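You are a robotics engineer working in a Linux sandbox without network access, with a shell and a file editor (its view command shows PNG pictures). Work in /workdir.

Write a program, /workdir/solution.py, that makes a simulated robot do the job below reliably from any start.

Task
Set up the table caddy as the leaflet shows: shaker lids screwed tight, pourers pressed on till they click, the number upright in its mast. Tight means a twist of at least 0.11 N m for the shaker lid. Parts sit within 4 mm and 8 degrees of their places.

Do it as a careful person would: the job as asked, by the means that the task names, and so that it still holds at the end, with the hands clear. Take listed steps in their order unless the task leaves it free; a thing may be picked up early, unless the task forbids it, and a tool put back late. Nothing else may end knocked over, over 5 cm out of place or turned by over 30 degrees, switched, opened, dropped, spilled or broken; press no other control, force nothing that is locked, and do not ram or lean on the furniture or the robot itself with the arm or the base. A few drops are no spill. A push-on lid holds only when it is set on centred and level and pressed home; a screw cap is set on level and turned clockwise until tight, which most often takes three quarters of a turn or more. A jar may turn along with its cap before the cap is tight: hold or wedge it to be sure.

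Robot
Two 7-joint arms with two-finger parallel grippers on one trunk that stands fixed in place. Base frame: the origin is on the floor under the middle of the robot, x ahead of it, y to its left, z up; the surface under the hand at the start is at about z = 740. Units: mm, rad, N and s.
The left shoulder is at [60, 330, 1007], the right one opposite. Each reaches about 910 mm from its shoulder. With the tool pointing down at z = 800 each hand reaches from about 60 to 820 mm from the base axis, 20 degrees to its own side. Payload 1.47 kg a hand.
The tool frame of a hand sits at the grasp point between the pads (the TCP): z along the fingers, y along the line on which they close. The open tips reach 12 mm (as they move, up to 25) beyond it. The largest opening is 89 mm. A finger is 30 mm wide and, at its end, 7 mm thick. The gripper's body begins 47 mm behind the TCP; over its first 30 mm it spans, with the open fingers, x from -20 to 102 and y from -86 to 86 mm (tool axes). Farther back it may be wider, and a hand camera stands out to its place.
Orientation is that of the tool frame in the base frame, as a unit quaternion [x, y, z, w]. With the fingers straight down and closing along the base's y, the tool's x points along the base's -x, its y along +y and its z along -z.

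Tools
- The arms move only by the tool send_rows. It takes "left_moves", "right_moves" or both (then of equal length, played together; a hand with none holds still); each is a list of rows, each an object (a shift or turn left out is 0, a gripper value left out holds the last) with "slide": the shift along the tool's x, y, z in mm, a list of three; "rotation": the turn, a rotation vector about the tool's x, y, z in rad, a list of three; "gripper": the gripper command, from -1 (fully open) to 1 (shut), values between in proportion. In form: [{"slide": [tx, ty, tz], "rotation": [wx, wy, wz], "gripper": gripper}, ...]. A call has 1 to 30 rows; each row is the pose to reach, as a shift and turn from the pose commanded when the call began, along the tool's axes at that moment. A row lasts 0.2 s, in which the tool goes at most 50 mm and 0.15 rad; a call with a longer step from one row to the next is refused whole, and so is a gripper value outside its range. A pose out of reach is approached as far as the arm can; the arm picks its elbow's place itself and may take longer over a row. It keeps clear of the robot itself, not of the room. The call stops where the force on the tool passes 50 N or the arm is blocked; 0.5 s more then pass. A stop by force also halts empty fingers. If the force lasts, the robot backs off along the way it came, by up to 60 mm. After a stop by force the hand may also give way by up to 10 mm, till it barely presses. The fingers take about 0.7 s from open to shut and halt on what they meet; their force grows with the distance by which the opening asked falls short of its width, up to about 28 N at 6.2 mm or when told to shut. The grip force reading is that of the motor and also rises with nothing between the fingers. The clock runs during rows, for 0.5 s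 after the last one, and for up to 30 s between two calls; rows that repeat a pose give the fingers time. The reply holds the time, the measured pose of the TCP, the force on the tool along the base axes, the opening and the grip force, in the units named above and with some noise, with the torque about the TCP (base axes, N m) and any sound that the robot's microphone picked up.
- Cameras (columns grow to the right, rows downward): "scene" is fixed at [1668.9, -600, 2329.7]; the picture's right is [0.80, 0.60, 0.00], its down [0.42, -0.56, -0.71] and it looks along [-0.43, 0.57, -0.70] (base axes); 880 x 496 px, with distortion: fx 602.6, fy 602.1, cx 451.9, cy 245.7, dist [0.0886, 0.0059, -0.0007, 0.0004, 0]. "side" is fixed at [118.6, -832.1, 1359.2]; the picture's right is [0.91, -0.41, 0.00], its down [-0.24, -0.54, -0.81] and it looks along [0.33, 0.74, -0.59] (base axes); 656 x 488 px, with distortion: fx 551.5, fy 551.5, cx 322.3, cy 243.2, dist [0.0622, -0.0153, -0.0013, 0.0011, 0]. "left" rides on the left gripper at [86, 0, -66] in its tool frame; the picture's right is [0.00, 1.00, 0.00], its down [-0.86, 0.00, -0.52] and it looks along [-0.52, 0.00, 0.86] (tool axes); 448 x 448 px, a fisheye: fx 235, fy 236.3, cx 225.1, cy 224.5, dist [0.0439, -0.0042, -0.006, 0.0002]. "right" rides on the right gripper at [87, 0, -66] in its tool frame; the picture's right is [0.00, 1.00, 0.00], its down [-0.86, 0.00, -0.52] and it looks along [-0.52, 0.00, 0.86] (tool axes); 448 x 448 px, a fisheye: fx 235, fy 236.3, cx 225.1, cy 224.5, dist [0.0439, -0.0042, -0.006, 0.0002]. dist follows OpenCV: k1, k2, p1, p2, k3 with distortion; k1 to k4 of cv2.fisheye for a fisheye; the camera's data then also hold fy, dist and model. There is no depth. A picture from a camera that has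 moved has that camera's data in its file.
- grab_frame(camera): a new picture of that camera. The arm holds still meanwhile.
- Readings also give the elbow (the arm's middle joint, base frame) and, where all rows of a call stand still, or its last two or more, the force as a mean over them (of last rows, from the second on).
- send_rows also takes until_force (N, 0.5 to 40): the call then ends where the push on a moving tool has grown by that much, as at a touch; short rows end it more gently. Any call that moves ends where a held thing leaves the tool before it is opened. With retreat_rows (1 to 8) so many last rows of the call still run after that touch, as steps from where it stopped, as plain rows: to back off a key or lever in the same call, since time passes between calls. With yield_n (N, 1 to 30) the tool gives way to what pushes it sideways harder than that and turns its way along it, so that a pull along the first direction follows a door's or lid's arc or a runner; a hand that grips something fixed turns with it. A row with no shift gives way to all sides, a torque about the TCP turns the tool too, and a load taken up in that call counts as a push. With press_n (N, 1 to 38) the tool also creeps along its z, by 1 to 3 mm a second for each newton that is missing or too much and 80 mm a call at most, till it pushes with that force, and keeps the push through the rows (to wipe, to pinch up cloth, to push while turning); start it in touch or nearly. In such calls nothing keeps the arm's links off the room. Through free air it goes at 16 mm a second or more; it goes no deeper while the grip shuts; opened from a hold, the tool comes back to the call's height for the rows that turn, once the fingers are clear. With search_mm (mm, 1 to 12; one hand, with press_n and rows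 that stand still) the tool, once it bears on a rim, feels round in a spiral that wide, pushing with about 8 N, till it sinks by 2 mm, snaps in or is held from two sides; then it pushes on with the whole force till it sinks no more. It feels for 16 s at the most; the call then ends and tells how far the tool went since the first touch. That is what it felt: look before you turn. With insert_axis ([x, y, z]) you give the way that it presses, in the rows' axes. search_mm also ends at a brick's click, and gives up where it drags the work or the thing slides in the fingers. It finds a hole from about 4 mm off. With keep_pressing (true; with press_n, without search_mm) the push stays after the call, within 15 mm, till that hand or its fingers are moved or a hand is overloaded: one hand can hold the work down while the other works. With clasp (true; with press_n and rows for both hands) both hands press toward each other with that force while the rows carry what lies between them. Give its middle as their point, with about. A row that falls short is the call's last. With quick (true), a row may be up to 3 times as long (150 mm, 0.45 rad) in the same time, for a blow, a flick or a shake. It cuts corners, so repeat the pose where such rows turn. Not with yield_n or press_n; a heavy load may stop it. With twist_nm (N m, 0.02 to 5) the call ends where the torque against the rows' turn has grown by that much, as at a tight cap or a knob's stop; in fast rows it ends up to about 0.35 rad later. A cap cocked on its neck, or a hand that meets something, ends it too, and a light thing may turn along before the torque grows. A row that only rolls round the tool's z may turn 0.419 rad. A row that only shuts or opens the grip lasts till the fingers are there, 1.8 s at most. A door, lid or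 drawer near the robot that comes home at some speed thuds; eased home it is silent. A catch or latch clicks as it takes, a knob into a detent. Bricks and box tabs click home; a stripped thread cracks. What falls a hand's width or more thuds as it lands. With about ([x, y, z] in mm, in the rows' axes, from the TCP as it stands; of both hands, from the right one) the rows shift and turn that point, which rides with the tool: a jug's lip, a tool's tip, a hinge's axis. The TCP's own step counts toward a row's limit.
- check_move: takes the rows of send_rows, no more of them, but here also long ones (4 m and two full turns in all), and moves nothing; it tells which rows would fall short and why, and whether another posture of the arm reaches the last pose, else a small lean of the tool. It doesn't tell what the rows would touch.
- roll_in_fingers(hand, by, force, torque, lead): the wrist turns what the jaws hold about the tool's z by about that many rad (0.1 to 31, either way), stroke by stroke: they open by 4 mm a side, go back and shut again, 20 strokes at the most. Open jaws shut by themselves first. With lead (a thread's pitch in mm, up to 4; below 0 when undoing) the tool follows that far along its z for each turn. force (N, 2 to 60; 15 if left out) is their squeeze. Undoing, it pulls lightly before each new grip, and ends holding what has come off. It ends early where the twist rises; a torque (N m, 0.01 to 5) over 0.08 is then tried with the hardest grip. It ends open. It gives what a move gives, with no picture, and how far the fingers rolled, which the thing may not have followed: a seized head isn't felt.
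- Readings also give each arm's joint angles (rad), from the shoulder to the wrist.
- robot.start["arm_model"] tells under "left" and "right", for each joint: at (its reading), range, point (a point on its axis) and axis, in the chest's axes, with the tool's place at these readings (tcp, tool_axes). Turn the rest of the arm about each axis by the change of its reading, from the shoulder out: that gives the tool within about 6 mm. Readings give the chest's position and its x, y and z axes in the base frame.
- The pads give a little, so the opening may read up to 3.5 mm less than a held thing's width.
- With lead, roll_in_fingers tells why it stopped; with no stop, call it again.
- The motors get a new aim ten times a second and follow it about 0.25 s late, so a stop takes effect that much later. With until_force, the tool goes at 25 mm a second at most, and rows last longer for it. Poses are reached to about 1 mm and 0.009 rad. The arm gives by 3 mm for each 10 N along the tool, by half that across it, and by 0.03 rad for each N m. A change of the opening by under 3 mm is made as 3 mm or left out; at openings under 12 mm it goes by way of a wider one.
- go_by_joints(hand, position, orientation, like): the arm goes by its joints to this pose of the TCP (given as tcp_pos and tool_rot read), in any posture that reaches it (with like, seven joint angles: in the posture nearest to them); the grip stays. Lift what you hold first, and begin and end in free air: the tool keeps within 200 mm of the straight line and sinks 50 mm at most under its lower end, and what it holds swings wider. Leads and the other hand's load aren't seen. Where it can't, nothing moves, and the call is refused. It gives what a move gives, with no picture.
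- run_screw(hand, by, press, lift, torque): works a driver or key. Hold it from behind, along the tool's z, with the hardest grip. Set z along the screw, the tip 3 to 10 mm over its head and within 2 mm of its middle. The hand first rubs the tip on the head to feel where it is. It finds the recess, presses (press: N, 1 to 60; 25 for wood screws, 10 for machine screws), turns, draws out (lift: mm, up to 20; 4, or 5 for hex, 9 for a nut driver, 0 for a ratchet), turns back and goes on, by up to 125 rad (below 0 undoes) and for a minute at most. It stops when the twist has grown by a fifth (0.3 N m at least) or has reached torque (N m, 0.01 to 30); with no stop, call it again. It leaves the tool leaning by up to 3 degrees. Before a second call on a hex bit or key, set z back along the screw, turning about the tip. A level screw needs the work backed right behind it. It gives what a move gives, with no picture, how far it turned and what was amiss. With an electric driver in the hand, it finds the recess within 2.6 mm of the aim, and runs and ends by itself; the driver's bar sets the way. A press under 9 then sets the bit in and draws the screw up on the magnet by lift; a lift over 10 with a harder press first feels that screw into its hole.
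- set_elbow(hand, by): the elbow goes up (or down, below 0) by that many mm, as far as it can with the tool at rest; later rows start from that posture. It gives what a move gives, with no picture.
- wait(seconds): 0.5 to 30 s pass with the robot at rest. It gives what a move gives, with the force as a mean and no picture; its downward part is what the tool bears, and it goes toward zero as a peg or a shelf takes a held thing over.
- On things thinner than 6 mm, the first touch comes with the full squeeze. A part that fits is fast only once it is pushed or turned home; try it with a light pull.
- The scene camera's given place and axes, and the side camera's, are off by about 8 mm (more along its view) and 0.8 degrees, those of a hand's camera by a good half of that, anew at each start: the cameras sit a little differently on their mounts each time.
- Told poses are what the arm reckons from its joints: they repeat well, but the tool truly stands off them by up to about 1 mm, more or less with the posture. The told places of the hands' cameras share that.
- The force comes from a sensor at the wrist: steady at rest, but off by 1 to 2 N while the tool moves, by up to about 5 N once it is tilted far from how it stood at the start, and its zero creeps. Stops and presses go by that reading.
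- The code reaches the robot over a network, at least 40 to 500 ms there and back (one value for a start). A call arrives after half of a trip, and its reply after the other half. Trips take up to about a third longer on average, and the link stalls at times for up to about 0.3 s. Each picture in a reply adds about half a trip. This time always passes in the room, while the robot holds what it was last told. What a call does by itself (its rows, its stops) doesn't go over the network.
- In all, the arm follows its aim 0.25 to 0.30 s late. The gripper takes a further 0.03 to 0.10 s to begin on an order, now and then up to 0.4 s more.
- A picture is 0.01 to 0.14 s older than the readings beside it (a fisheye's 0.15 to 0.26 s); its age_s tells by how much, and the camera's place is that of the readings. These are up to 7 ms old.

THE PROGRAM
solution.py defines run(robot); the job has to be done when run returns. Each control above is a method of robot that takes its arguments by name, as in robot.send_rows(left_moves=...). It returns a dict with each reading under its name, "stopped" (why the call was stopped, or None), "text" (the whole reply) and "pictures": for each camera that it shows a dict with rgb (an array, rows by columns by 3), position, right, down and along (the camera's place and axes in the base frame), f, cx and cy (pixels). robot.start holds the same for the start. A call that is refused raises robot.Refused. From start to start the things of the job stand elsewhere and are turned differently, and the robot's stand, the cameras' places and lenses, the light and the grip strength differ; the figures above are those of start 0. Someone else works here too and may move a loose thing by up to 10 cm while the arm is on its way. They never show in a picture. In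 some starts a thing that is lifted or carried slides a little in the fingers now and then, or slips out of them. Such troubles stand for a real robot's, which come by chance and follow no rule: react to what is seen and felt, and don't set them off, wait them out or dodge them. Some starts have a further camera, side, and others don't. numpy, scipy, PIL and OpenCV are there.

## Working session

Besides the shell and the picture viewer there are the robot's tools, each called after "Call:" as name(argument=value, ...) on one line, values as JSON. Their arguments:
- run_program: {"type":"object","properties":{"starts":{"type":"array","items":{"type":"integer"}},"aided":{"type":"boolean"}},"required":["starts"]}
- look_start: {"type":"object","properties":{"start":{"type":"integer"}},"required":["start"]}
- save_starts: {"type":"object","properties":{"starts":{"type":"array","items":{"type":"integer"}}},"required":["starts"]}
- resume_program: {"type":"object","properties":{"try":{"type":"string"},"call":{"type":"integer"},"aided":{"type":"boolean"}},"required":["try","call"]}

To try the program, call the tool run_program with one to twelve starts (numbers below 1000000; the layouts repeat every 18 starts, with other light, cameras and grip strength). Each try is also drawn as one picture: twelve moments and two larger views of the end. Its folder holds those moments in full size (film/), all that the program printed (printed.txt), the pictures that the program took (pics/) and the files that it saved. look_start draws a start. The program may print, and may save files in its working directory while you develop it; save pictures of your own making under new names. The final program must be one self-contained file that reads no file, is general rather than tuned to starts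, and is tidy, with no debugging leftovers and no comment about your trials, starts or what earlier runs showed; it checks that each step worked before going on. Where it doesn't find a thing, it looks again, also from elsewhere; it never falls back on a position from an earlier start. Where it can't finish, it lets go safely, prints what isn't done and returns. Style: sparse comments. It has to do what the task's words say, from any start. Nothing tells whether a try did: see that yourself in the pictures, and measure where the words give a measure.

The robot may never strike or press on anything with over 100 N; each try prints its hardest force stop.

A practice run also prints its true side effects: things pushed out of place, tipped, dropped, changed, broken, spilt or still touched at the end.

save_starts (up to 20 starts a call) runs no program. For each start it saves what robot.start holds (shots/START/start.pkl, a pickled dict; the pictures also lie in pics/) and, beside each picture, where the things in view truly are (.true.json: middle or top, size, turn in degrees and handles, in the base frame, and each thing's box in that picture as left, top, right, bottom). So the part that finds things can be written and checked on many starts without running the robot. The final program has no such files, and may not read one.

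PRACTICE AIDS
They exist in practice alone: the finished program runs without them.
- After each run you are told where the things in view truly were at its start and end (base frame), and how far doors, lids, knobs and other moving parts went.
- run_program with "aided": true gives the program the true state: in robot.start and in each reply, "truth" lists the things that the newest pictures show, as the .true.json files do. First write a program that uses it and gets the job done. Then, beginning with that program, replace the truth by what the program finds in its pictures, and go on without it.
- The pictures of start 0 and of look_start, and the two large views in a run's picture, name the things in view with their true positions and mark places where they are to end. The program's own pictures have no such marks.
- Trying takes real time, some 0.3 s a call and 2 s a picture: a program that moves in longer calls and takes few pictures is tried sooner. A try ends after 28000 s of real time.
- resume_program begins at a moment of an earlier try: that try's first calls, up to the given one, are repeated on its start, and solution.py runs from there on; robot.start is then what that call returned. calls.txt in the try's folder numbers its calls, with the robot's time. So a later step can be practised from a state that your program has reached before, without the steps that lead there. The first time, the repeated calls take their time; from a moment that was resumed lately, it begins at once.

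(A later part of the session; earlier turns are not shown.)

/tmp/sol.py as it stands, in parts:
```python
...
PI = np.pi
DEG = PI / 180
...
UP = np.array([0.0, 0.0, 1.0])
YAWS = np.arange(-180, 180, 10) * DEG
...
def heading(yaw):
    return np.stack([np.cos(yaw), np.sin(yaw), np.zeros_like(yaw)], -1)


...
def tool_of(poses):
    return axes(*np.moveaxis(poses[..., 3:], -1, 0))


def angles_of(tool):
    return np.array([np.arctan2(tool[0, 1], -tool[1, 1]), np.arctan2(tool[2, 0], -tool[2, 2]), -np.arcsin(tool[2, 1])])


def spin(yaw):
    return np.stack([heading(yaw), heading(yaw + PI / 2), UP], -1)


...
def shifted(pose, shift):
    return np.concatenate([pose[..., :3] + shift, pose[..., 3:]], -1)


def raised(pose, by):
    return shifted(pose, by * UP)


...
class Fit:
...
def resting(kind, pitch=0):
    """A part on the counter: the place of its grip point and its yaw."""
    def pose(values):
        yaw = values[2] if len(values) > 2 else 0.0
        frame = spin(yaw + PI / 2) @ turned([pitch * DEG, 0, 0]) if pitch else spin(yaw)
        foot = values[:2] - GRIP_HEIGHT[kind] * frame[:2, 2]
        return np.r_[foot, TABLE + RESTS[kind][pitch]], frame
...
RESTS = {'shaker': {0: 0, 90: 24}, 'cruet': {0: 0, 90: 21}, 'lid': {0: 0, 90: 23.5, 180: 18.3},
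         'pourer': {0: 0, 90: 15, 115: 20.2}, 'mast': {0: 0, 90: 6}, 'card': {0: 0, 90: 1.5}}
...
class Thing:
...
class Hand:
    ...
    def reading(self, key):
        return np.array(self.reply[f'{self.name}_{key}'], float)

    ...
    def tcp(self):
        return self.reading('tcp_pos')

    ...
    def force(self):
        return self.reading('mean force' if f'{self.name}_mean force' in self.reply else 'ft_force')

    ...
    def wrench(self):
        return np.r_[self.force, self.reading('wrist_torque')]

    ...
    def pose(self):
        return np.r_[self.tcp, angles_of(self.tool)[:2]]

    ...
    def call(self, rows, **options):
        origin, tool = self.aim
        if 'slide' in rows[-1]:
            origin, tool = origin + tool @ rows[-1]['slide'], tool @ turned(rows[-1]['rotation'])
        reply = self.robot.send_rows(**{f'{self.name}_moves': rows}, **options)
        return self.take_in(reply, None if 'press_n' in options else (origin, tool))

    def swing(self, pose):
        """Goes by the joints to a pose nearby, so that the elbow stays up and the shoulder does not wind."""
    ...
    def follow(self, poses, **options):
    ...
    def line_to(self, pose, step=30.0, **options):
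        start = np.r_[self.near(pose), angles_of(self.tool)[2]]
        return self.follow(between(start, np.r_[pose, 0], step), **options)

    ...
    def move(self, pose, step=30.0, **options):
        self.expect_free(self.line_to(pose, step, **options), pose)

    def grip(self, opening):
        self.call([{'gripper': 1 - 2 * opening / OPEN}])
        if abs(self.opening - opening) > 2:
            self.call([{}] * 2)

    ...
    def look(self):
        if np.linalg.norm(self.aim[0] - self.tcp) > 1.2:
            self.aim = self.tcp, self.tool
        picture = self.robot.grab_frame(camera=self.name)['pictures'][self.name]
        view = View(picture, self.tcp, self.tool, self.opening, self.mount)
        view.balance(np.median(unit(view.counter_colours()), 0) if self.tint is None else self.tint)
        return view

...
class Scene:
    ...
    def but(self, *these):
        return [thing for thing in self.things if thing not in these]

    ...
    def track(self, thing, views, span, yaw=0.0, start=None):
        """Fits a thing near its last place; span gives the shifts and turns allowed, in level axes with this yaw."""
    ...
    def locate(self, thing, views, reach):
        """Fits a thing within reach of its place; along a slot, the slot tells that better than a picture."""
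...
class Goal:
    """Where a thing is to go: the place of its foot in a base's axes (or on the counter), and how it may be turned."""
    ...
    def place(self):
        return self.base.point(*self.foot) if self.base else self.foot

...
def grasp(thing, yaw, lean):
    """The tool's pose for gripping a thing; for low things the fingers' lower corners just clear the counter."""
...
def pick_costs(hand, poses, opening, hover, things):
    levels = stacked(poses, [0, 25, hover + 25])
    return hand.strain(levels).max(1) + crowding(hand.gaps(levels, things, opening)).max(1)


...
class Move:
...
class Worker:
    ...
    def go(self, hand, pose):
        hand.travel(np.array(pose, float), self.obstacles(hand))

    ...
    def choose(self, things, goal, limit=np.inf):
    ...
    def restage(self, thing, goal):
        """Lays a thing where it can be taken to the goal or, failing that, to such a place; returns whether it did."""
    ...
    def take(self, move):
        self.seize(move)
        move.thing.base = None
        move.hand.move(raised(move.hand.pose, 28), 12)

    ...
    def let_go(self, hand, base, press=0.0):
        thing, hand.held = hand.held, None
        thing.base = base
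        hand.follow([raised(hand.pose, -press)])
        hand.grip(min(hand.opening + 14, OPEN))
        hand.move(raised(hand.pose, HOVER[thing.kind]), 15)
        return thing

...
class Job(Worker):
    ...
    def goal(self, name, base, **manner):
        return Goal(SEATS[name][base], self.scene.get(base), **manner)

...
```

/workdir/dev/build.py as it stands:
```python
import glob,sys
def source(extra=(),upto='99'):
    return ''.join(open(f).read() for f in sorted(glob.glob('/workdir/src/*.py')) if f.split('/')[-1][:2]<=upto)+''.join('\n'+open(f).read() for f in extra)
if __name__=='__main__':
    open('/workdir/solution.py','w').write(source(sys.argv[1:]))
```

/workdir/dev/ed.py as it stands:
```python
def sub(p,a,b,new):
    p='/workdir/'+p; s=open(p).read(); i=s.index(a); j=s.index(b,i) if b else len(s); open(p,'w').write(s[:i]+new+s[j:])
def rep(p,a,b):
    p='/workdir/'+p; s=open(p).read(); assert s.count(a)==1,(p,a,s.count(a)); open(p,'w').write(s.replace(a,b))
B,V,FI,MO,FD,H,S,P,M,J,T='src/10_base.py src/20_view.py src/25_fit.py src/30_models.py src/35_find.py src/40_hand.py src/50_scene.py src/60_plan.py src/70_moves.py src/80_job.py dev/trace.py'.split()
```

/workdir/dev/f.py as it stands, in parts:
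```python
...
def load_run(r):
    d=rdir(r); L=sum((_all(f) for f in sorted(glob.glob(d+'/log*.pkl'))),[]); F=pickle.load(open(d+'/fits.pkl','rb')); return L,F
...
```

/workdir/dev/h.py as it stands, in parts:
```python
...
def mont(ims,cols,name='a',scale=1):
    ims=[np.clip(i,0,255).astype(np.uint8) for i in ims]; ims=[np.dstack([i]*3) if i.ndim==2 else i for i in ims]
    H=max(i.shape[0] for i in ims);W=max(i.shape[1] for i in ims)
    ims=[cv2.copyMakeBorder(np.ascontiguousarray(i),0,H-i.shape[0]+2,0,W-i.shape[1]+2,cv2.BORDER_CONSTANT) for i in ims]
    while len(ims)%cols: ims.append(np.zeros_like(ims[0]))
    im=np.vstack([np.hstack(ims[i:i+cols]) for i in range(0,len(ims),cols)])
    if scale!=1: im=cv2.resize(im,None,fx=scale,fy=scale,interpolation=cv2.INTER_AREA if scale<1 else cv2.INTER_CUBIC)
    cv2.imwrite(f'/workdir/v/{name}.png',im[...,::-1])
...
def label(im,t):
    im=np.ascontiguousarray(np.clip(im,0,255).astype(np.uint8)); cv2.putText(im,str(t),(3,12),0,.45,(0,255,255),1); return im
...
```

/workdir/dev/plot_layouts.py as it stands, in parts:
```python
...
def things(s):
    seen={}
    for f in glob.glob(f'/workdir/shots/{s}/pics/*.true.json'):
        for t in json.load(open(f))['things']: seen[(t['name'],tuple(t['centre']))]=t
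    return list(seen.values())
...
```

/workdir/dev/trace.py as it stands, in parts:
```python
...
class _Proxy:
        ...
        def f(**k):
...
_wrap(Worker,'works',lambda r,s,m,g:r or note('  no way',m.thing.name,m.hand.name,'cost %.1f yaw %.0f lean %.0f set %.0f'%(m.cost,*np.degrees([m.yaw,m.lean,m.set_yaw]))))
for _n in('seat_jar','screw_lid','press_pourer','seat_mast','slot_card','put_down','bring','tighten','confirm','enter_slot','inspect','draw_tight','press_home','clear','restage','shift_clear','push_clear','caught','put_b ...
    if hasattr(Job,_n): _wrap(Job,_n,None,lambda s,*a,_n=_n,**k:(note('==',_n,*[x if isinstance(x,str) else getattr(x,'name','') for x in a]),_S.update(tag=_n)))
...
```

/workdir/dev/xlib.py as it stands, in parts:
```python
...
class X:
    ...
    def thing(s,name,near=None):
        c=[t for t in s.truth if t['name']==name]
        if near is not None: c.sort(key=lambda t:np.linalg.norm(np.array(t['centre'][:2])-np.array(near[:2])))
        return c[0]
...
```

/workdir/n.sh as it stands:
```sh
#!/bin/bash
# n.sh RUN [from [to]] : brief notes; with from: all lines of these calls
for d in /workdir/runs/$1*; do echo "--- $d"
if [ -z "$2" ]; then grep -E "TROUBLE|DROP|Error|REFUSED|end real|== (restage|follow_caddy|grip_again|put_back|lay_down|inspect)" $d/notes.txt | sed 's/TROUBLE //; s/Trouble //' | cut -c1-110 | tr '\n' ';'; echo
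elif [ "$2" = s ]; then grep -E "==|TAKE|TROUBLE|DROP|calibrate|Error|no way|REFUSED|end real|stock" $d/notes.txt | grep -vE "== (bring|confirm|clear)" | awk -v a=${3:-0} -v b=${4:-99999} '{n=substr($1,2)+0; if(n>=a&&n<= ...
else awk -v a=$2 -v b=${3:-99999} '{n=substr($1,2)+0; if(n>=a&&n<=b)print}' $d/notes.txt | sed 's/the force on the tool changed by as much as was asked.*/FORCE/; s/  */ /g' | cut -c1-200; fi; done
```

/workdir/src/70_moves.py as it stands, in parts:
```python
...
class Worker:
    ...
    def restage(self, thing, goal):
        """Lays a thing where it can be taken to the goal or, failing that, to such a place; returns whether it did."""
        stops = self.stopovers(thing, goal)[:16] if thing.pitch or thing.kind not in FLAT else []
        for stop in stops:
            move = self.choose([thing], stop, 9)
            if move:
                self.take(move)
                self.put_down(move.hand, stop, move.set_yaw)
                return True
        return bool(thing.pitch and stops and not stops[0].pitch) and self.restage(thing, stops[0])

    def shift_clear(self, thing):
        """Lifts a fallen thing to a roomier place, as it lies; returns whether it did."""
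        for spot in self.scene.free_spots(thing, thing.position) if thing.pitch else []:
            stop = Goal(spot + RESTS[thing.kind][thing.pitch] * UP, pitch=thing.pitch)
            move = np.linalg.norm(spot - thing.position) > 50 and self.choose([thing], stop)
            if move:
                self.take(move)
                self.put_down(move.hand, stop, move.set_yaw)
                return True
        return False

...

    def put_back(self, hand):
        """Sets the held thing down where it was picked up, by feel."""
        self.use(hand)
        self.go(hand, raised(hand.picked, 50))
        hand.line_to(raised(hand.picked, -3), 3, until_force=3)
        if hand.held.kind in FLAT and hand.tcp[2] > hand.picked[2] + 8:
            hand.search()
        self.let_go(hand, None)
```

Call:
resume_program(try="051_start201", call=918, aided=true)

```text
start 201: the program ran to its end; ended at 1549 s after 35 calls; force stops 0; side effects: none; picture: runs/054_start201/film.png
truly, at the start (base frame, mm): table caddy middle [498.0, -48.0, 756.0], turned 88.0 degrees; cheese shaker middle [489.0, 168.0, 777.0], turned 15.0 degrees; chili shaker middle [412.0, 196.0, 777.0], turned -75.0 degrees; herb shaker middle [283.0, 123.0, 777.0], turned 125.0 degrees; oil cruet middle [359.0, 62.0, 793.0], turned 22.0 degrees; vinegar cruet middle [310.0, 210.0, 793.0], turned 14.0 degrees; number mast middle [505.0, -220.0, 815.0], turned -90.0 degrees; table number card middle [505.0, -305.0, 776.0], turned -90.0 degrees; shaker lid middle [330.0, -439.0, 749.0], turned -76.0 degrees; shaker lid middle [376.0, -269.0, 749.0], turned 50.0 degrees; shaker lid middle [328.0, -33.0, 749.0], turned 146.0 degrees; pourer middle [269.0, -279.0, 755.0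], turned -43.0 degrees; pourer middle [627.0, -269.0, 755.0], turned 25.0 degrees; number holder middle [505.0, -265.0, 751.0], turned -90.0 degrees; caddy leaflet middle [688.0, 18.0, 873.0], turned -91.0 degrees
truly, at the end (base frame, mm): 
     180 [312. -76. 749.] 180 [312. -76. 749.] 180 [312. -76. 749.] 0.16
0.40 0 0 36 from 180 turn 90.1  90 [294. -57. 794.]     90 [296. -53. 764.] 90 [296. -53. 764.] 90 [296. -53. 764.] 0.46
0 0 36 from 90 turn 90.0  ?empty
```

```bash
cd /workdir; cat > /tmp/y.py <<'E'
def _run(robot):
    job=Job(robot); h=job.hands[1]; h.mount=np.array([1.8,4.0,-0.4,0,-0.2,-0.5]); sc=job.scene; Y=140*DEG
    def tr():
        c=[t for t in _S['truth'] or [] if t['name']=='shaker lid' and t['centre'][2]<815 and t['centre'][0]<430]
        return c[0] if c else None
    def truth(): return ' %s %s'%(tr()['tilt'],np.array(tr()['centre'][:2])) if tr() else ' ?'
    def lay(press,wide):
        p=h.pose; p[3:]=angles_of(h.aim[1])[:2]
        h.line_to(np.r_[p[:2],771,p[3:]],2.5,until_force=3); l=h.pose[4]
        h.follow([raised(h.pose,-press)]); c=h.tcp-18*heading(Y)
        h.grip(h.opening+wide); h.look(); b=truth()
        h.move(raised(h.pose,45),15); v=h.look(); b+=truth()
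        up=Thing('lid','lid',*resting('lid',90)(np.r_[c[:2],Y+PI])); f=sc.locate(up,[v],8)
        print('  ->',b,'%.2f'%f.score,flush=True)
        if f.score>.3:
            h.grip(0); h.move(shifted(h.pose,40*heading(Y))); h.move(raised(h.pose,-32)); h.move(shifted(h.pose,-26*heading(Y)),3); h.move(raised(h.pose,35)); h.grip(70)
        return c-33*heading(Y)
    c=lay(0,36)
    for dip,press,wide in [(0,0,36),(1,0,36),(-1,0,36),(0,-.7,36)]*4:
        h.move(np.r_[c[:2],840,Y,0]); lid=Thing('lid','lid',*resting('lid',180)(np.r_[c[:2],0])); f=sc.track(lid,[h.look()],(20,20,0,0,0,0)); lid.position=f.position
        if tr(): lid.position[:2]=tr()['centre'][:2]
        p=grasp(lid,Y,55*DEG); h.grip(70); h.swing(np.r_[p[:2],850,Y,20*DEG]); h.swing(raised(p,70)); h.move(raised(p,30)); h.line_to(p,5,until_force=8)
        h.call([{'gripper':1}]); l0=h.pose[4]; h.move(raised(h.pose,70),12); h.swing(np.r_[290,-50,840,Y,10*DEG]); h.swing(np.r_[280,-45,820,Y,l0-(90+dip)*DEG])
        h.move(np.r_[280,-45,805,Y,l0-(90-dip)*DEG]); h.look()
        print(dip,press,wide,'pitch %.1f'%(180-np.degrees(l0-h.pose[4])),truth(),end='')
        if h.opening<40: print('empty'); return
        c=lay(press,wide)
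E
python3 dev/build.py dev/trace.py /tmp/y.py
```

```text
(no output)
```

Call:
resume_program(try="051_start201", call=918, aided=true)

```text
start 201: the program ran to its end; ended at 1850 s after 240 calls; force stops 0; side effects: none; picture: runs/055_start201/film.png
truly, at the start (base frame, mm): table caddy middle [498.0, -48.0, 756.0], turned 88.0 degrees; cheese shaker middle [489.0, 168.0, 777.0], turned 15.0 degrees; chili shaker middle [412.0, 196.0, 777.0], turned -75.0 degrees; herb shaker middle [283.0, 123.0, 777.0], turned 125.0 degrees; oil cruet middle [359.0, 62.0, 793.0], turned 22.0 degrees; vinegar cruet middle [310.0, 210.0, 793.0], turned 14.0 degrees; number mast middle [505.0, -220.0, 815.0], turned -90.0 degrees; table number card middle [505.0, -305.0, 776.0], turned -90.0 degrees; shaker lid middle [330.0, -439.0, 749.0], turned -76.0 degrees; shaker lid middle [376.0, -269.0, 749.0], turned 50.0 degrees; shaker lid middle [328.0, -33.0, 749.0], turned 146.0 degrees; pourer middle [269.0, -279.0, 755.0], turned -43.0 degrees; pourer middle [627.0, -269.0, 755.0], turned 25.0 degrees; number holder middle [505.0, -265.0, 751.0], turned -90.0 degrees; caddy leaflet middle [688.0, 18.0, 873.0], turned -91.0 degrees
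truly, at the end (base frame, mm): 
  ->  90 [290. -50.] 90 [290. -50.] 0.45
0 0 36 pitch 90.1  90 [294. -56.]  ->  90 [294. -55.] 90 [294. -55.] 0.49
1 0 36 pitch 91.1  91 [294. -56.]  ->  ? ? 0.17
-1 0 36 pitch 88.9  89 [294. -56.]  ->  ? ? 0.19
0 -0.7 36 pitch 90.2  90 [293. -56.]  ->  90 [305. -42.] 180 [326. -69.] 0.18
0 0 36 pitch 89.9  90 [293. -56.]  ->  90 [281. -70.] 180 [295. -99.] 0.15
1 0 36 pitch 91.1  91 [294. -56.]  ->  ? ? 0.18
-1 0 36 pitch 88.9  89 [294. -57.]  ->  180 [326. -73.] ? 0.15
0 -0.7 36 pitch 90.1  90 [293. -56.]  ->  91 [281. -70.] 180 [295. -97.] 0.14
0 0 36 pitch 90.1  90 [294. -56.]  ->  90 [301. -46.] 90 [301. -46.] 0.22
1 0 36 pitch 91.0  1 [283. -48.]  ->  0 [283. -46.] 0 [283. -46.] 0.18
-1 0 36 pitch 89.2  91 [294. -57.]  ->  ? ? 0.15
0 -0.7 36 pitch 90.1  ?empty
```

```bash
cd /workdir; cat > /tmp/y.py <<'E'
def _run(robot):
    job=Job(robot); h=job.hands[1]; Y=140*DEG
    def truth():
        h.look(); c=[t for t in _S['truth'] or [] if t['name']=='shaker lid' and t['centre'][2]<815 and t['centre'][0]<430]
        return ' %s %s'%(c[0]['tilt'],(np.array(c[0]['centre'])-h.tcp)@h.tool) if c else ' ?'
    p=h.pose; h.line_to(np.r_[p[:2],771,p[3:]],2.5,until_force=3); p=h.pose
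    for a in 0,4,8,12,16,20,24:
        h.follow([shifted(p,a*heading(Y)-(PRESS+max(a-12,0)/4)*UP)]); print(a,h.force@spin(Y),h.opening,truth())
    h.grip(75); print(truth()); h.move(raised(h.pose,45),15); print(truth())
PRESS=4
E
python3 dev/build.py dev/trace.py /tmp/y.py
```

```text
(no output)
```

Call:
resume_program(try="051_start201", call=918, aided=true)

```text
start 201: the program ran to its end; ended at 1518 s after 19 calls; force stops 0; side effects: none; picture: runs/056_start201/film.png
truly, at the start (base frame, mm): table caddy middle [498.0, -48.0, 756.0], turned 88.0 degrees; cheese shaker middle [489.0, 168.0, 777.0], turned 15.0 degrees; chili shaker middle [412.0, 196.0, 777.0], turned -75.0 degrees; herb shaker middle [283.0, 123.0, 777.0], turned 125.0 degrees; oil cruet middle [359.0, 62.0, 793.0], turned 22.0 degrees; vinegar cruet middle [310.0, 210.0, 793.0], turned 14.0 degrees; number mast middle [505.0, -220.0, 815.0], turned -90.0 degrees; table number card middle [505.0, -305.0, 776.0], turned -90.0 degrees; shaker lid middle [330.0, -439.0, 749.0], turned -76.0 degrees; shaker lid middle [376.0, -269.0, 749.0], turned 50.0 degrees; shaker lid middle [328.0, -33.0, 749.0], turned 146.0 degrees; pourer middle [269.0, -279.0, 755.0], turned -43.0 degrees; pourer middle [627.0, -269.0, 755.0], turned 25.0 degrees; number holder middle [505.0, -265.0, 751.0], turned -90.0 degrees; caddy leaflet middle [688.0, 18.0, 873.0], turned -91.0 degrees
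truly, at the end (base frame, mm): table caddy middle [497.0, -47.0, 756.0], turned 89.0 degrees; cheese shaker middle [530.0, -117.0, 785.0], turned 77.0 degrees; chili shaker middle [531.0, -48.0, 785.0], turned -127.0 degrees; herb shaker middle [533.0, 20.0, 785.0], turned 105.0 degrees; oil cruet middle [359.0, 62.0, 793.0], turned 22.0 degrees; vinegar cruet middle [310.0, 210.0, 793.0], turned 14.0 degrees; number mast middle [505.0, -220.0, 815.0], turned -90.0 degrees; table number card middle [505.0, -305.0, 776.0], turned -90.0 degrees; shaker lid middle [531.0, -48.0, 819.0], turned -158.0 degrees; shaker lid middle [530.0, -117.0, 819.0], turned -81.0 degrees; shaker lid middle [271.0, -35.0, 749.0], turned -29.0 degrees; pourer middle [269.0, -279.0, 755.0], turned -43.0 degrees; pourer middle [627.0, -269.0, 755.0], turned 25.0 degrees; portion collar middle [340.0, 480.0, 746.0], turned -90.0 degrees; portion collar middle [340.0, 545.0, 746.0], turned -90.0 degrees; pump knob middle [440.0, 435.0, 751.0], turned -90.0 degrees
0 [-0.7  3.5 12.3] 46.4  90 [-6.8 -0.2 21. ]
4 [-6.6  4.6 20.2] 46.0  90 [-8.4  0.4 20.2]
8 [-8.   3.8 19.1] 46.0  83 [-10.6  -0.1  18.1]
12 [-3.   3.  15.1] 46.0  65 [-11.6  -0.2  15.8]
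16 [-4.3  1.7 14.3] 46.0  65 [-11.9  -0.2  16.1]
20 [-2.6  0.6 11.4] 46.0  50 [-12.   -0.4  14.7]
24 [-5.5 -2.4  9.4] 46.0  48 [-11.2  -0.3  15.2]
 0 [-1.9  0.7 25.6]
 0 [18.6  2.6 61. ]
```

```bash
cd /workdir; cp -r src src_v10; cd dev; python3 - <<'E'
from ed import *
sub(M,"        for stop in stops:\n            move = self.choose([thing], stop, 9)","    def shift_clear",'''        inverted = thing.pitch == 180
        for stop in stops:
            stop = Goal(stop.foot + RESTS['lid'][90] * UP, pitch=90) if inverted else stop
            move = self.choose([thing], stop, 9)
            if move:
                self.take(move)
                (self.turn_over if inverted else self.put_down)(move.hand, stop, move.set_yaw)
                return True
        return bool(thing.lying and stops and not stops[0].pitch) and self.restage(thing, stops[0])

''')
rep(M,"    def put_back(self, hand):",'''    def turn_over(self, hand, goal, yaw):
        """Drags a lid over the counter on its side, so that it swivels in the fingers and settles on its rim."""
        pose = goal.pose(hand.hold, yaw)
        way = -tool_of(pose) @ hand.hold[1][:, 2]
        pose = shifted(pose, -14 * way)
        self.go(hand, raised(pose, 30))
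        hand.line_to(raised(pose, -8), 2.5, until_force=3)
        hand.follow([shifted(hand.pose, far * way - max(4, 1 + far / 4) * UP) for far in (0, 0, *range(0, 25, 2))])
        lid = self.let_go(hand, None)
        lid.position, lid.frame = resting('lid')(goal.place[:2])

    def put_back(self, hand):''')
rep(T,"'holds_fast')","'holds_fast','turn_over')")
E
cd ..; cat > /tmp/y.py <<'E'
def _run(robot):
    job=Job(robot); sc=job.scene; sc.corner=np.array([218.,-540,740])
    for h,m in zip(job.hands,([-1.8,0.4,-9.7,-0.6,-0.1,0.1],[1.8,4.0,-0.4,0,-0.2,-0.5])): h.mount=np.array(m)
    sc.things=[Thing(n,k,np.array(p),np.array(f)) for n,k,p,f in THINGS]
    lid=Thing('lid','lid',*resting('lid',180)(np.r_[313,-70,0.])); sc.things.append(lid)
    def tr(h):
        h.look(); c=[t for t in _S['truth'] or [] if t['name']=='shaker lid' and t['centre'][2]<800]
        return c[0] if c else None
    rng=np.random.default_rng(1); spots=Scene.free_spots; ways=grasp_ways
    for k,lean in enumerate((55,48,62,-35,-28,55,48,62,-35)):
        Scene.free_spots=lambda s,t,n: spots(s,t,np.r_[rng.uniform(300,450),rng.uniform(-400,-100),740])[:3]
        globals()['grasp_ways']=lambda t,g: [w for w in ways(t,g) if t.pitch!=180 or abs(w[0]/DEG-lean)<1]
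        if not job.restage(lid,job.goal('lid','herbs',rise=22,back=40,sweep=4)): print(lean,'no move'); continue
        h=min(job.hands,key=lambda h:h.tcp[2]); job.go(h,np.r_[lid.position[:2],820,h.pose[3],0]); t=tr(h)
        f=sc.locate(lid,[h.look()],12); print(lean,h.name,lid.position,'score %.2f'%f.score,(f.position-lid.position)@spin(h.pose[3]),t and t['tilt'],flush=True)
        if f.score>.4:
            lid.position[:2]=f.position[:2]
            best=min(((pick_costs(h,grasp(lid,YAWS,55*DEG),66,45,sc.but(lid))+pick_costs(h,raised(grasp(lid,YAWS,-38*DEG),20),66,45,sc.but(lid)))[i],y) for i,y in enumerate(YAWS)); Y=best[1]
            job.take(Move(0,lid,h,Y,55*DEG,Y)); p=np.r_[lid.position[:2]+45*heading(Y)[:2],776,Y,-38*DEG]; job.go(h,raised(p,30)); h.line_to(raised(p,-8),2.5,until_force=3); job.let_go(h,None,1.5)
            c=p[:2]-50*heading(Y)[:2]
        else: c=lid.position[:2]
        job.go(h,np.r_[c,840,h.pose[3],0]); t=tr(h)
        lid.position,lid.frame=resting('lid',180)(np.r_[t['centre'][:2] if t else c,0])
        if not t: lid.position=sc.track(lid,[h.look()],(20,20,0,0,0,0)).position
E
cd dev; python3 - <<'E' >> /tmp/y.py
from f import *
L,F=load_run('051')
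print('THINGS=',[(n,k,np.round(p,1).tolist(),np.round(f,4).tolist()) for n,k,p,f in F[-1]['things']])
E
cd ..; python3 dev/build.py dev/trace.py /tmp/y.py
```

```text
(no output)
```

Call:
resume_program(try="051_start201", call=939, aided=true)

```text
start 201: the program ran to its end; ended at 1661 s after 87 calls; force stops 0; side effects: none; picture: runs/057_start201/film.png
truly, at the start (base frame, mm): table caddy middle [498.0, -48.0, 756.0], turned 88.0 degrees; cheese shaker middle [489.0, 168.0, 777.0], turned 15.0 degrees; chili shaker middle [412.0, 196.0, 777.0], turned -75.0 degrees; herb shaker middle [283.0, 123.0, 777.0], turned 125.0 degrees; oil cruet middle [359.0, 62.0, 793.0], turned 22.0 degrees; vinegar cruet middle [310.0, 210.0, 793.0], turned 14.0 degrees; number mast middle [505.0, -220.0, 815.0], turned -90.0 degrees; table number card middle [505.0, -305.0, 776.0], turned -90.0 degrees; shaker lid middle [330.0, -439.0, 749.0], turned -76.0 degrees; shaker lid middle [376.0, -269.0, 749.0], turned 50.0 degrees; shaker lid middle [328.0, -33.0, 749.0], turned 146.0 degrees; pourer middle [269.0, -279.0, 755.0], turned -43.0 degrees; pourer middle [627.0, -269.0, 755.0], turned 25.0 degrees; number holder middle [505.0, -265.0, 751.0], turned -90.0 degrees; caddy leaflet middle [688.0, 18.0, 873.0], turned -91.0 degrees
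truly, at the end (base frame, mm): 
55 right [ 323. -120.  740.] score 0.62 [ 1.5 -0.2  1.6] 0
48 right [ 323. -190.  740.] score -0.06 [-3.5  0.9 -2.9] None
EXC in g
    r=f(*a,**k)
  File "solution.py", line 1623, in seize
    self.scene.measure(thing, [view], 4 if thing.base else 12)
    ~~~~~~~~~~~~~~~~~~^^^^^^^^^^^^^^^^^^^^^^^^^^^^^^^^^^^^^^^^
  File "solution.py", line 1171, in measure
    raise Lost(thing)
<run_path>.Lost: the lid is not where it was
```

```bash
cd /workdir; ./n.sh 057_start201 12 90 | sed 's/ j .*//' | grep -v "'off'"; cd dev; python3 - <<'E'
from f import *
L,F=load_run('057')
mont([label(e['pic']['rgb'].copy(),str(i)) for i,e in enumerate(L)][1:],4)
E
```

```text
--- /workdir/runs/057_start201
[12 1549s] > r 1 {'g': 1} [301.9 -63.9 766.9] -39.9 55.0 F [0.3, -0.1, 0.9] Tz -0.01 w 46.4
[13 1551s] > r 5 [302.1 -64. 794.9] -40.0 55.0 F [0.2, -0.2, 0.5] Tz 0.0 w 46.4
[13 1551s] == turn_over right 
[14 1552s] > r 3 [302.1 -63.5 808.5] -39.9 55.0 F [0.5, -0.1, 0.2] Tz -0.03 w 46.4
[18 1559s] > r 5 {'until_force': 12} [ 319.5 -116.1 804.2] -50.2 -35.1 F [0.1, -0.3, -0.7] Tz 0.0 w 46.4
[19 1562s] > r 18 {'until_force': 3} [ 319.6 -116.1 775.9] -50.2 -35.1 F [-0.1, -0.6, 0.1] Tz -0.02 w 46.4
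[20 1566s] > r 17 [ 333.8 -131.2 772.8] -50.1 -36.1 F [-3.7, 4.8, 8.2] Tz -0.01 w 46.0
[21 1568s] > r 3 [ 333.9 -131.2 772.8] -50.1 -36.0 F [0.0, 0.0, -0.9] Tz 0.0 w 46.0
[22 1568s] > r 1 {'g': -0.35} [ 333.9 -131.2 772.8] -50.1 -36.0 F [0.0, 0.1, -0.9] Tz 0.02 w 60.5
[23 1570s] > r 6 [ 333.6 -131. 817.5] -50.1 -36.0 F [-0.1, -0.3, -1.0] Tz -0.02 w 60.5
[24 1572s] > r 3 [ 333.1 -131. 830.6] -50.1 -36.0 F [0.1, -0.4, -0.8] Tz -0.03 w 60.5
[26 1575s] > r 5 {'until_force': 12} [ 323.1 -120.3 820.1] -50.3 -0.0 F [0.3, -0.1, 0.0] Tz 0.01 w 60.5
[27 1575s] look 2
[28 1575s] look 3
[28 1575s] fit 6 lid v 3 (12, 12, 0, 0, 0, 6) score 0.57 seen 1.00 d [0.2 0.3 0. ] err [-1.8 0.3 0. ] tilt 0.0/0
[28 1575s] fit 7 lid v 3 (2.5, 2.5, 2.5, 0, 0, 1.0) score 0.58 seen 1.00 d [ 1.1 -0.7 1.7] err [-0.9 -0.7 1.7] tilt 0.0/0
[28 1575s] fit 8 lid v 3 (2.5, 2.5, 2.5, 0, 0, 1.0) score 0.62 seen 1.00 d [ 0.8 -1.3 1.6] err [-1.2 -1.3 1.6] tilt 0.0/0
[28 1575s] TAKE lid right cost 0.0 yaw -50 lean 55 set -50
[29 1576s] > r 1 {'g': np.float64(-0.48)} [ 323.2 -120.2 820.3] -50.3 -0.0 F [0.0, -0.1, 0.2] Tz 0.02 w 65.1
[32 1582s] > r 5 {'until_force': 12} [ 313. -108.9 812. ] -49.9 54.9 F [0.4, -0.1, 0.3] Tz -0.02 w 65.1
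[33 1582s] look 4
[33 1582s] fit 9 lid v 4 (12, 12, 0, 0, 0, 6) score 0.69 seen 1.00 d [0.1 1.1 0. ] err [-1.1 -0.1 0. ] tilt 0.0/0
[33 1582s] fit 10 lid v 4 (2.5, 2.5, 2.5, 0, 0, 1.0) score 0.76 seen 1.00 d [ 0.5 0.6 -3.3] err [-0.7 -0.7 -3.3] tilt 0.0/0
[33 1582s] fit 11 lid v 4 (2.5, 2.5, 2.5, 0, 0, 1.0) score 0.75 seen 1.00 d [ 0.5 0.6 -3.2] err [-0.7 -0.7 -3.2] tilt 0.0/0
[34 1583s] > r 3 [ 313.7 -108.1 800.1] -49.9 54.9 F [0.5, 0.0, 0.4] Tz -0.04 w 65.1
[35 1586s] > r 9 {'until_force': 8} [ 313.9 -108.6 767.5] -49.9 54.9 F [0.6, 0.0, 0.5] Tz -0.04 w 65.1
[36 1586s] look 5
[36 1586s] fit 12 lid v 5 (5, 5, 0, 0, 0, 6) score 0.74 seen 1.00 d [-0.6 0.4 0. ] err [-1.4 -0.4 0. ] tilt 0.0/0
[36 1586s] fit 13 lid v 5 (2.5, 2.5, 2.5, 0, 0, 1.0) score 0.79 seen 1.00 d [-0.4 -0. -1.6] err [-1.1 -0.8 -1.6] tilt 0.0/0
[36 1586s] fit 14 lid v 5 (2.5, 2.5, 2.5, 0, 0, 1.0) score 0.80 seen 1.00 d [-0.4 -0.1 -1.6] err [-1.1 -0.8 -1.6] tilt 0.0/0
[37 1588s] > r 1 {'g': 1} [ 313.8 -108.6 767.6] -49.9 54.9 F [0.4, 0.1, 0.4] Tz -0.02 w 46.0
[38 1589s] > r 5 [ 313.6 -108.4 795.6] -49.9 54.9 F [0.5, -0.1, 0.2] Tz -0.04 w 46.0
[39 1590s] > r 3 [ 313.8 -108.3 809.4] -49.9 54.9 F [0.5, -0.3, 0.4] Tz -0.01 w 46.0
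[43 1598s] > r 5 {'until_force': 12} [ 352.6 -154.4 805.7] -50.0 -38.1 F [-0.3, -0.3, -1.0] Tz -0.03 w 46.0
[44 1601s] > r 18 {'until_force': 3} [ 352.8 -155. 778.8] -50.0 -38.1 F [-0.3, -0.9, 0.4] Tz -0.01 w 46.0
[45 1602s] > r 3 [ 352.8 -155.1 778.7] -49.9 -38.2 F [-0.9, -0.8, 2.4] Tz -0.01 w 46.0
[46 1603s] > r 1 {'g': -0.35} [ 352.8 -155.2 777.4] -49.9 -38.2 F [0.1, -0.3, -0.8] Tz -0.01 w 60.5
[47 1605s] > r 6 [ 352.1 -155.3 822.7] -49.9 -38.2 F [-0.1, -0.2, -1.0] Tz -0.01 w 60.5
[48 1606s] > r 3 [ 352.1 -155.2 852.5] -49.9 -38.2 F [-0.2, -0.2, -0.9] Tz -0.03 w 60.5
[51 1611s] > r 4 {'until_force': 12} [ 320.3 -116.5 839.8] -50.1 -0.1 F [0.1, -0.4, 0.1] Tz 0.01 w 60.5
[52 1611s] look 6
[52 1611s] == restage lid 
[52 1611s] TAKE lid right cost 1.4 yaw -60 lean 48 set -50
[53 1612s] > r 1 {'g': np.float64(-0.48)} [ 320.4 -116.4 839.9] -50.1 -0.1 F [0.0, -0.3, 0.1] Tz 0.01 w 65.1
[56 1618s] > r 6 {'until_force': 12} [ 358.2 -158. 813.1] -60.0 47.8 F [0.7, 0.0, 0.3] Tz -0.07 w 65.1
[57 1618s] look 7
[57 1618s] fit 15 lid v 7 (12, 12, 0, 0, 0, 0) score 0.53 seen 1.00 d [-0.6 3. 0. ] err [-3. -0.6 0.3] tilt 180.0/180
[57 1618s] fit 16 lid v 7 (2.5, 2.5, 2.5, 0, 0, 0.0) score 0.56 seen 1.00 d [-0.2 2. 3. ] err [-2. -0.2 3.3] tilt 180.0/180
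[57 1618s] fit 17 lid v 7 (2.5, 2.5, 2.5, 0, 0, 0.0) score 0.55 seen 1.00 d [-0.6 3.6 -3.5] err [-3.6 -0.6 -3.2] tilt 180.0/180
[58 1619s] > r 3 [ 356. -158.7 801.1] -60.0 47.8 F [0.7, 0.0, 0.4] Tz -0.05 w 65.1
[59 1622s] > r 9 {'until_force': 8} [ 355.9 -158.4 768.2] -60.0 47.8 F [0.4, -0.1, 0.5] Tz -0.03 w 65.1
[60 1622s] look 8
[60 1622s] fit 18 lid v 8 (5, 5, 0, 0, 0, 0) score 0.43 seen 0.97 d [-0.1 1.6 0. ] err [-3.6 -0.3 0.3] tilt 180.0/180
[60 1622s] fit 19 lid v 8 (2.5, 2.5, 2.5, 0, 0, 0.0) score 0.47 seen 1.00 d [0.7 0.3 2.5] err [-2.3 0.5 2.8] tilt 180.0/180
[60 1622s] fit 20 lid v 8 (2.5, 2.5, 2.5, 0, 0, 0.0) score 0.48 seen 0.98 d [-0.1 1.8 -3.4] err [-3.8 -0.3 -3.1] tilt 180.0/180
[61 1624s] > r 1 {'g': 1} [ 355.8 -158.4 768.3] -60.0 47.8 F [0.3, 0.1, 0.4] Tz -0.03 w 46.8
[62 1625s] > r 5 [ 355.7 -158.1 796.2] -60.0 47.8 F [0.7, 0.1, 0.1] Tz -0.07 w 46.8
[62 1625s] == turn_over right 
[63 1626s] > r 3 [ 355.6 -158.4 808.1] -60.0 47.8 F [0.5, 0.0, 0.0] Tz -0.04 w 46.8
[67 1634s] > r 5 {'until_force': 12} [ 320.4 -187.3 800.4] -50.1 -42.2 F [-0.2, -0.3, -1.4] Tz -0.02 w 46.8
[68 1637s] > r 18 {'until_force': 3} [ 320.5 -187.1 772.4] -50.1 -42.2 F [-0.4, -0.5, 0.0] Tz -0.03 w 46.8
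[69 1641s] > r 17 [ 338.2 -202.9 770. ] -50.0 -42.8 F [0.6, 5.9, 12.8] Tz -0.14 w 46.0
[70 1642s] > r 3 [ 338.1 -202.9 770. ] -50.0 -42.8 F [-0.6, -0.1, -1.1] Tz -0.05 w 46.0
[71 1643s] > r 1 {'g': -0.35} [ 338.1 -202.9 770. ] -50.0 -42.8 F [-0.3, -0.1, -1.3] Tz -0.03 w 60.5
[72 1645s] > r 6 [ 337.9 -203. 814.8] -50.0 -42.7 F [0.0, 0.0, -1.2] Tz 0.0 w 60.5
[73 1646s] > r 3 [ 337.8 -202.5 828.7] -50.0 -42.7 F [-0.1, -0.2, -1.1] Tz -0.02 w 60.5
[76 1651s] > r 5 {'until_force': 12} [ 322.5 -190.3 819.9] -50.1 -0.1 F [0.0, -0.1, -0.1] Tz 0.01 w 60.5
[77 1651s] look 9
[78 1651s] look 10
[78 1651s] fit 21 lid v 10 (12, 12, 0, 0, 0, 6) score -0.10 seen 1.00 d [-0.9 0.4 0. ] 
[78 1651s] fit 22 lid v 10 (2.5, 2.5, 2.5, 0, 0, 1.0) score -0.08 seen 1.00 d [ 2.7 -1.6 4. ] 
[78 1651s] fit 23 lid v 10 (2.5, 2.5, 2.5, 0, 0, 1.0) score -0.06 seen 1.00 d [-1.6 3.3 -2.9] 
[79 1653s] > r 3 [ 322. -190.8 840.1] -50.1 -0.1 F [0.0, -0.1, -0.4] Tz 0.01 w 60.5
[81 1654s] look 11
[82 1654s] look 12
[82 1654s] fit 24 lid v 12 (20, 20, 0, 0, 0, 0) score 0.12 seen 1.00 d [ 8.2 -17.3 0. ] 
[82 1654s] == restage lid 
[82 1654s] TAKE lid right cost 1.6 yaw -50 lean 62 set -50
[83 1655s] > r 1 {'g': np.float64(-0.48)} [ 322.8 -190. 840.4] -50.1 -0.1 F [0.0, -0.1, -0.3] Tz 0.0 w 65.5
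[86 1661s] > r 6 {'until_force': 12} [ 323.7 -198.3 810.7] -49.9 62.1 F [0.4, 0.0, 0.4] Tz -0.03 w 65.5
[87 1661s] look 13
[87 1661s] fit 25 lid v 13 (12, 12, 0, 0, 0, 0) score 0.09 seen 0.80 d [11.6 6.1 0. ] 
[87 1661s] fit 26 lid v 13 (2.5, 2.5, 2.5, 0, 0, 0.0) score 0.08 seen 1.00 d [1.5 2.3 2.1] 
[87 1661s] fit 27 lid v 13 (2.5, 2.5, 2.5, 0, 0, 0.0) score 0.09 seen 0.80 d [12.4 5. 3.2] 
[87 1661s] TROUBLE Lost the lid is not where it was
[87 1661s] Traceback (most recent call last):
[87 1661s] end real 146
```

View /workdir/v/a.png

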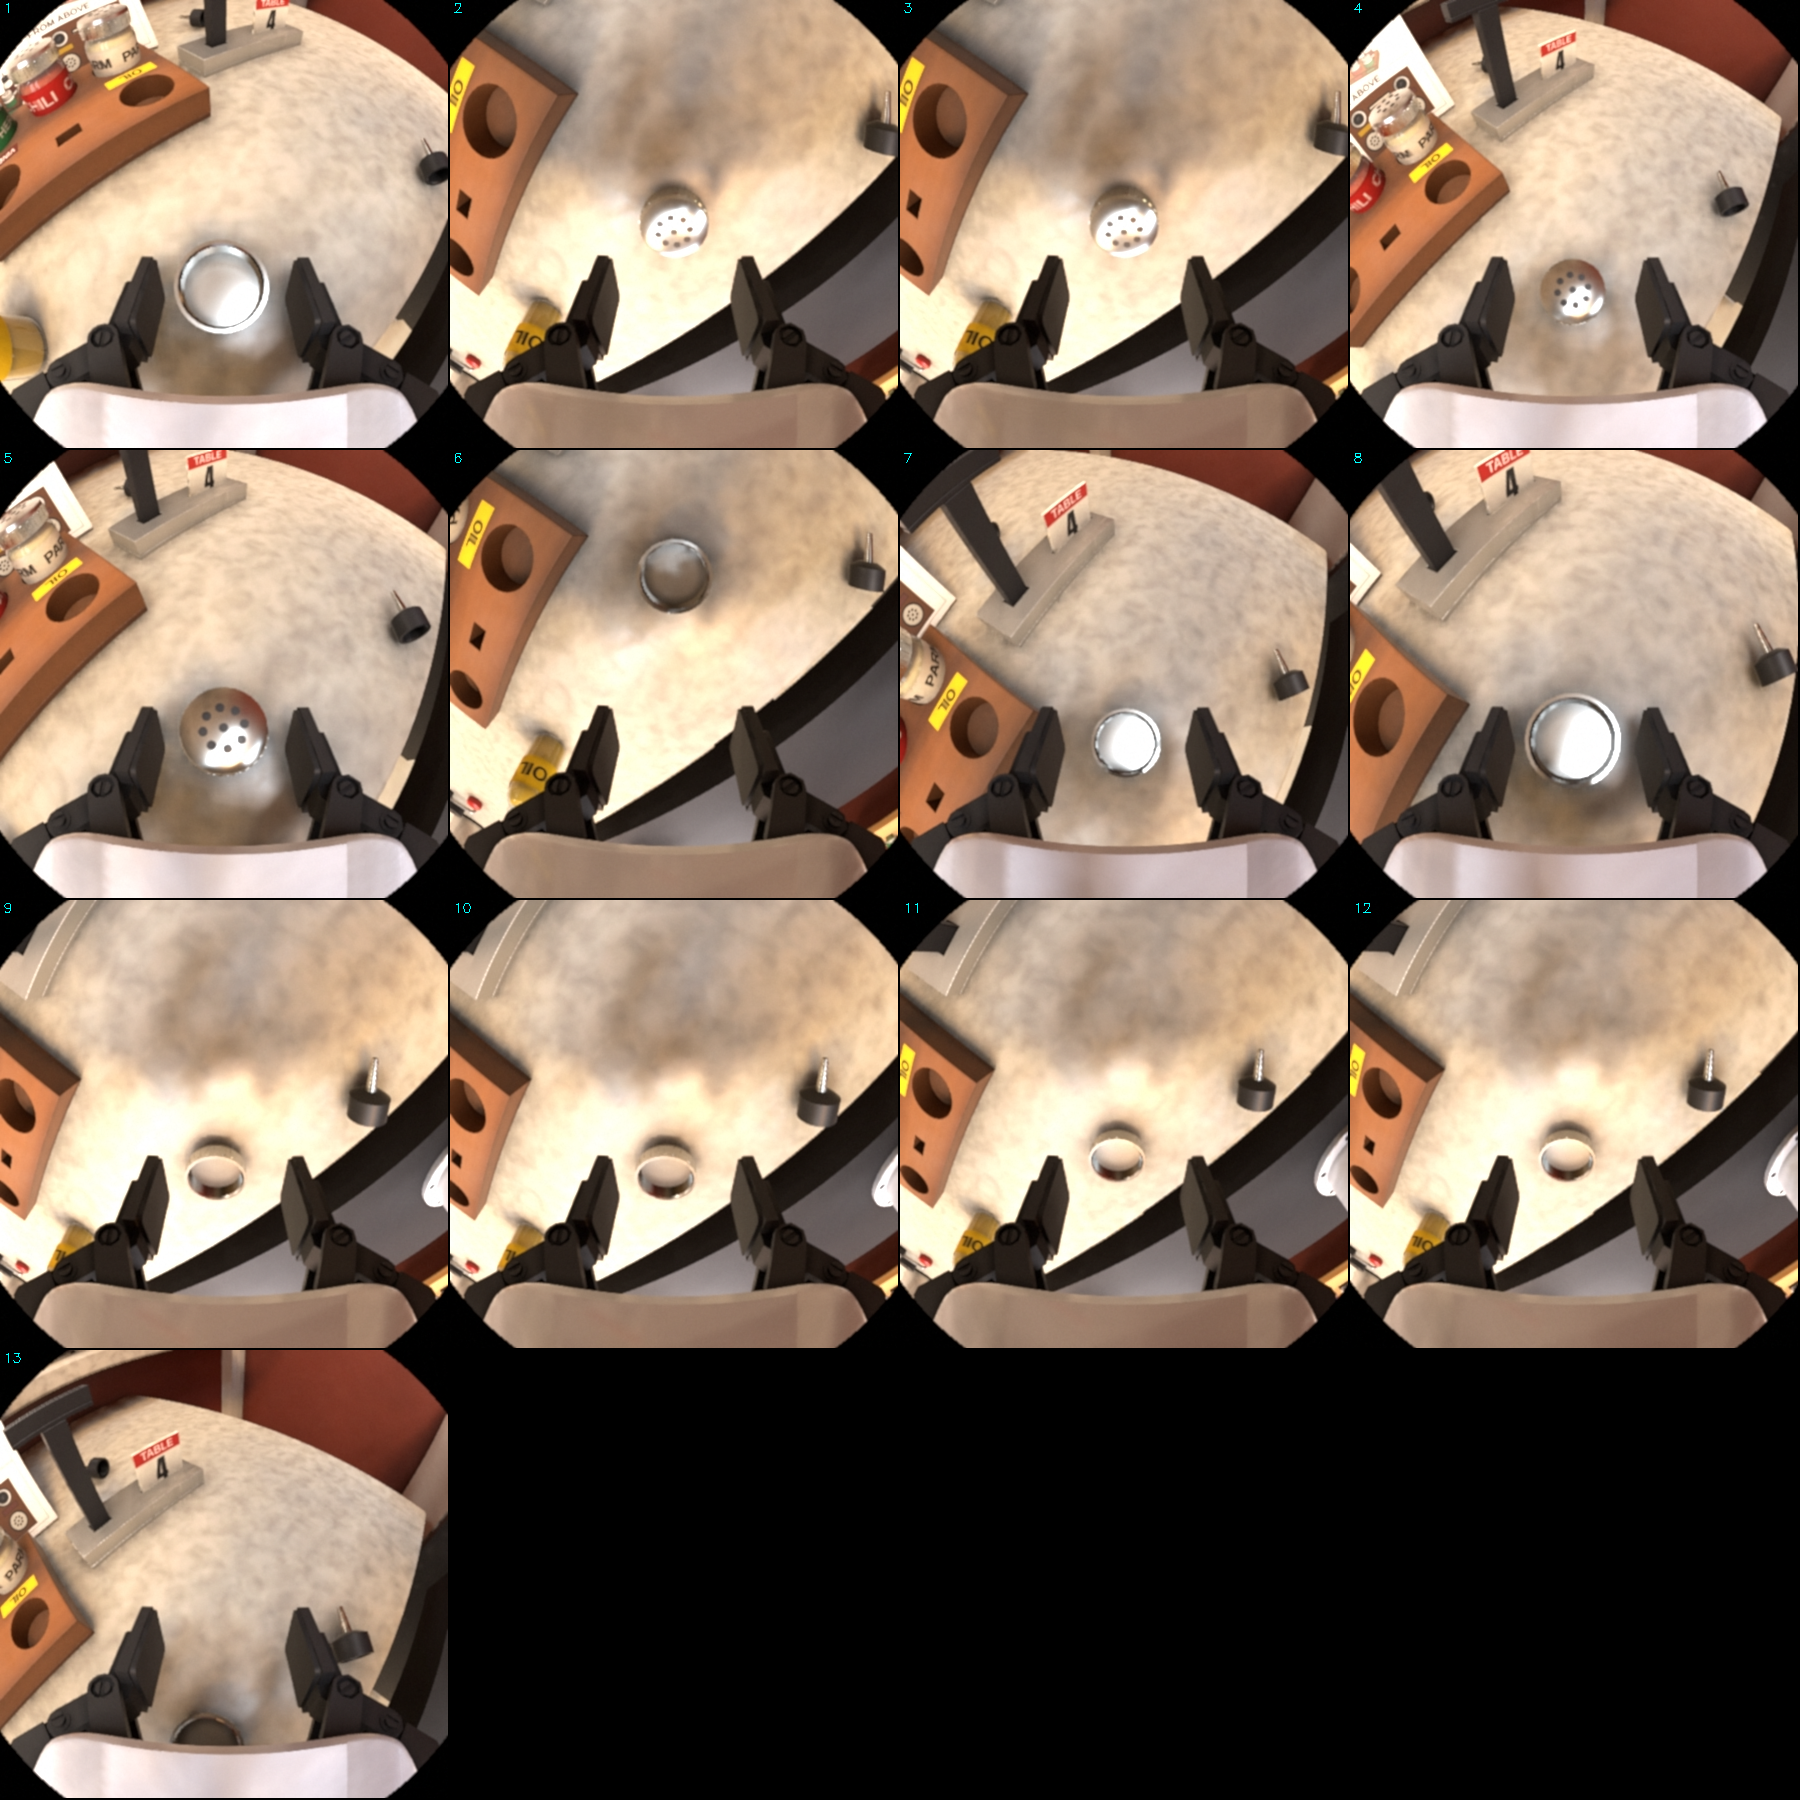

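```bash
cd /workdir; cat > /tmp/y2.py <<'E'
def _run(robot):
    job=Job(robot); h=job.hands[1]; Y=h.pose[3]
    def truth():
        h.look(); c=[t for t in _S['truth'] or [] if t['name']=='shaker lid' and t['centre'][2]<815 and t['centre'][0]<430]
        return ' %s %s'%(c[0]['tilt'],(np.array(c[0]['centre'])-h.tcp)@h.tool) if c else ' ?'
    p=h.pose; print(h.opening,h.reading('grip_force'),truth())
    h.grip(ASK); h.call([{}]*2); print(h.opening,h.reading('grip_force'),truth())
    for a in 0,4,8,12,16,20,24:
        h.follow([shifted(p,a*heading(Y)-(PRESS+max(a-12,0)/4)*UP)]); print(a,h.tcp[2],h.force@spin(Y),(h.wrench[3:]@spin(Y))*100,h.opening,truth())
    h.grip(75); print(truth()); h.move(raised(h.pose,45),15); print(truth())
PRESS=4; ASK=45.3
E
python3 dev/build.py dev/trace.py /tmp/y2.py
```

```text
(no output)
```

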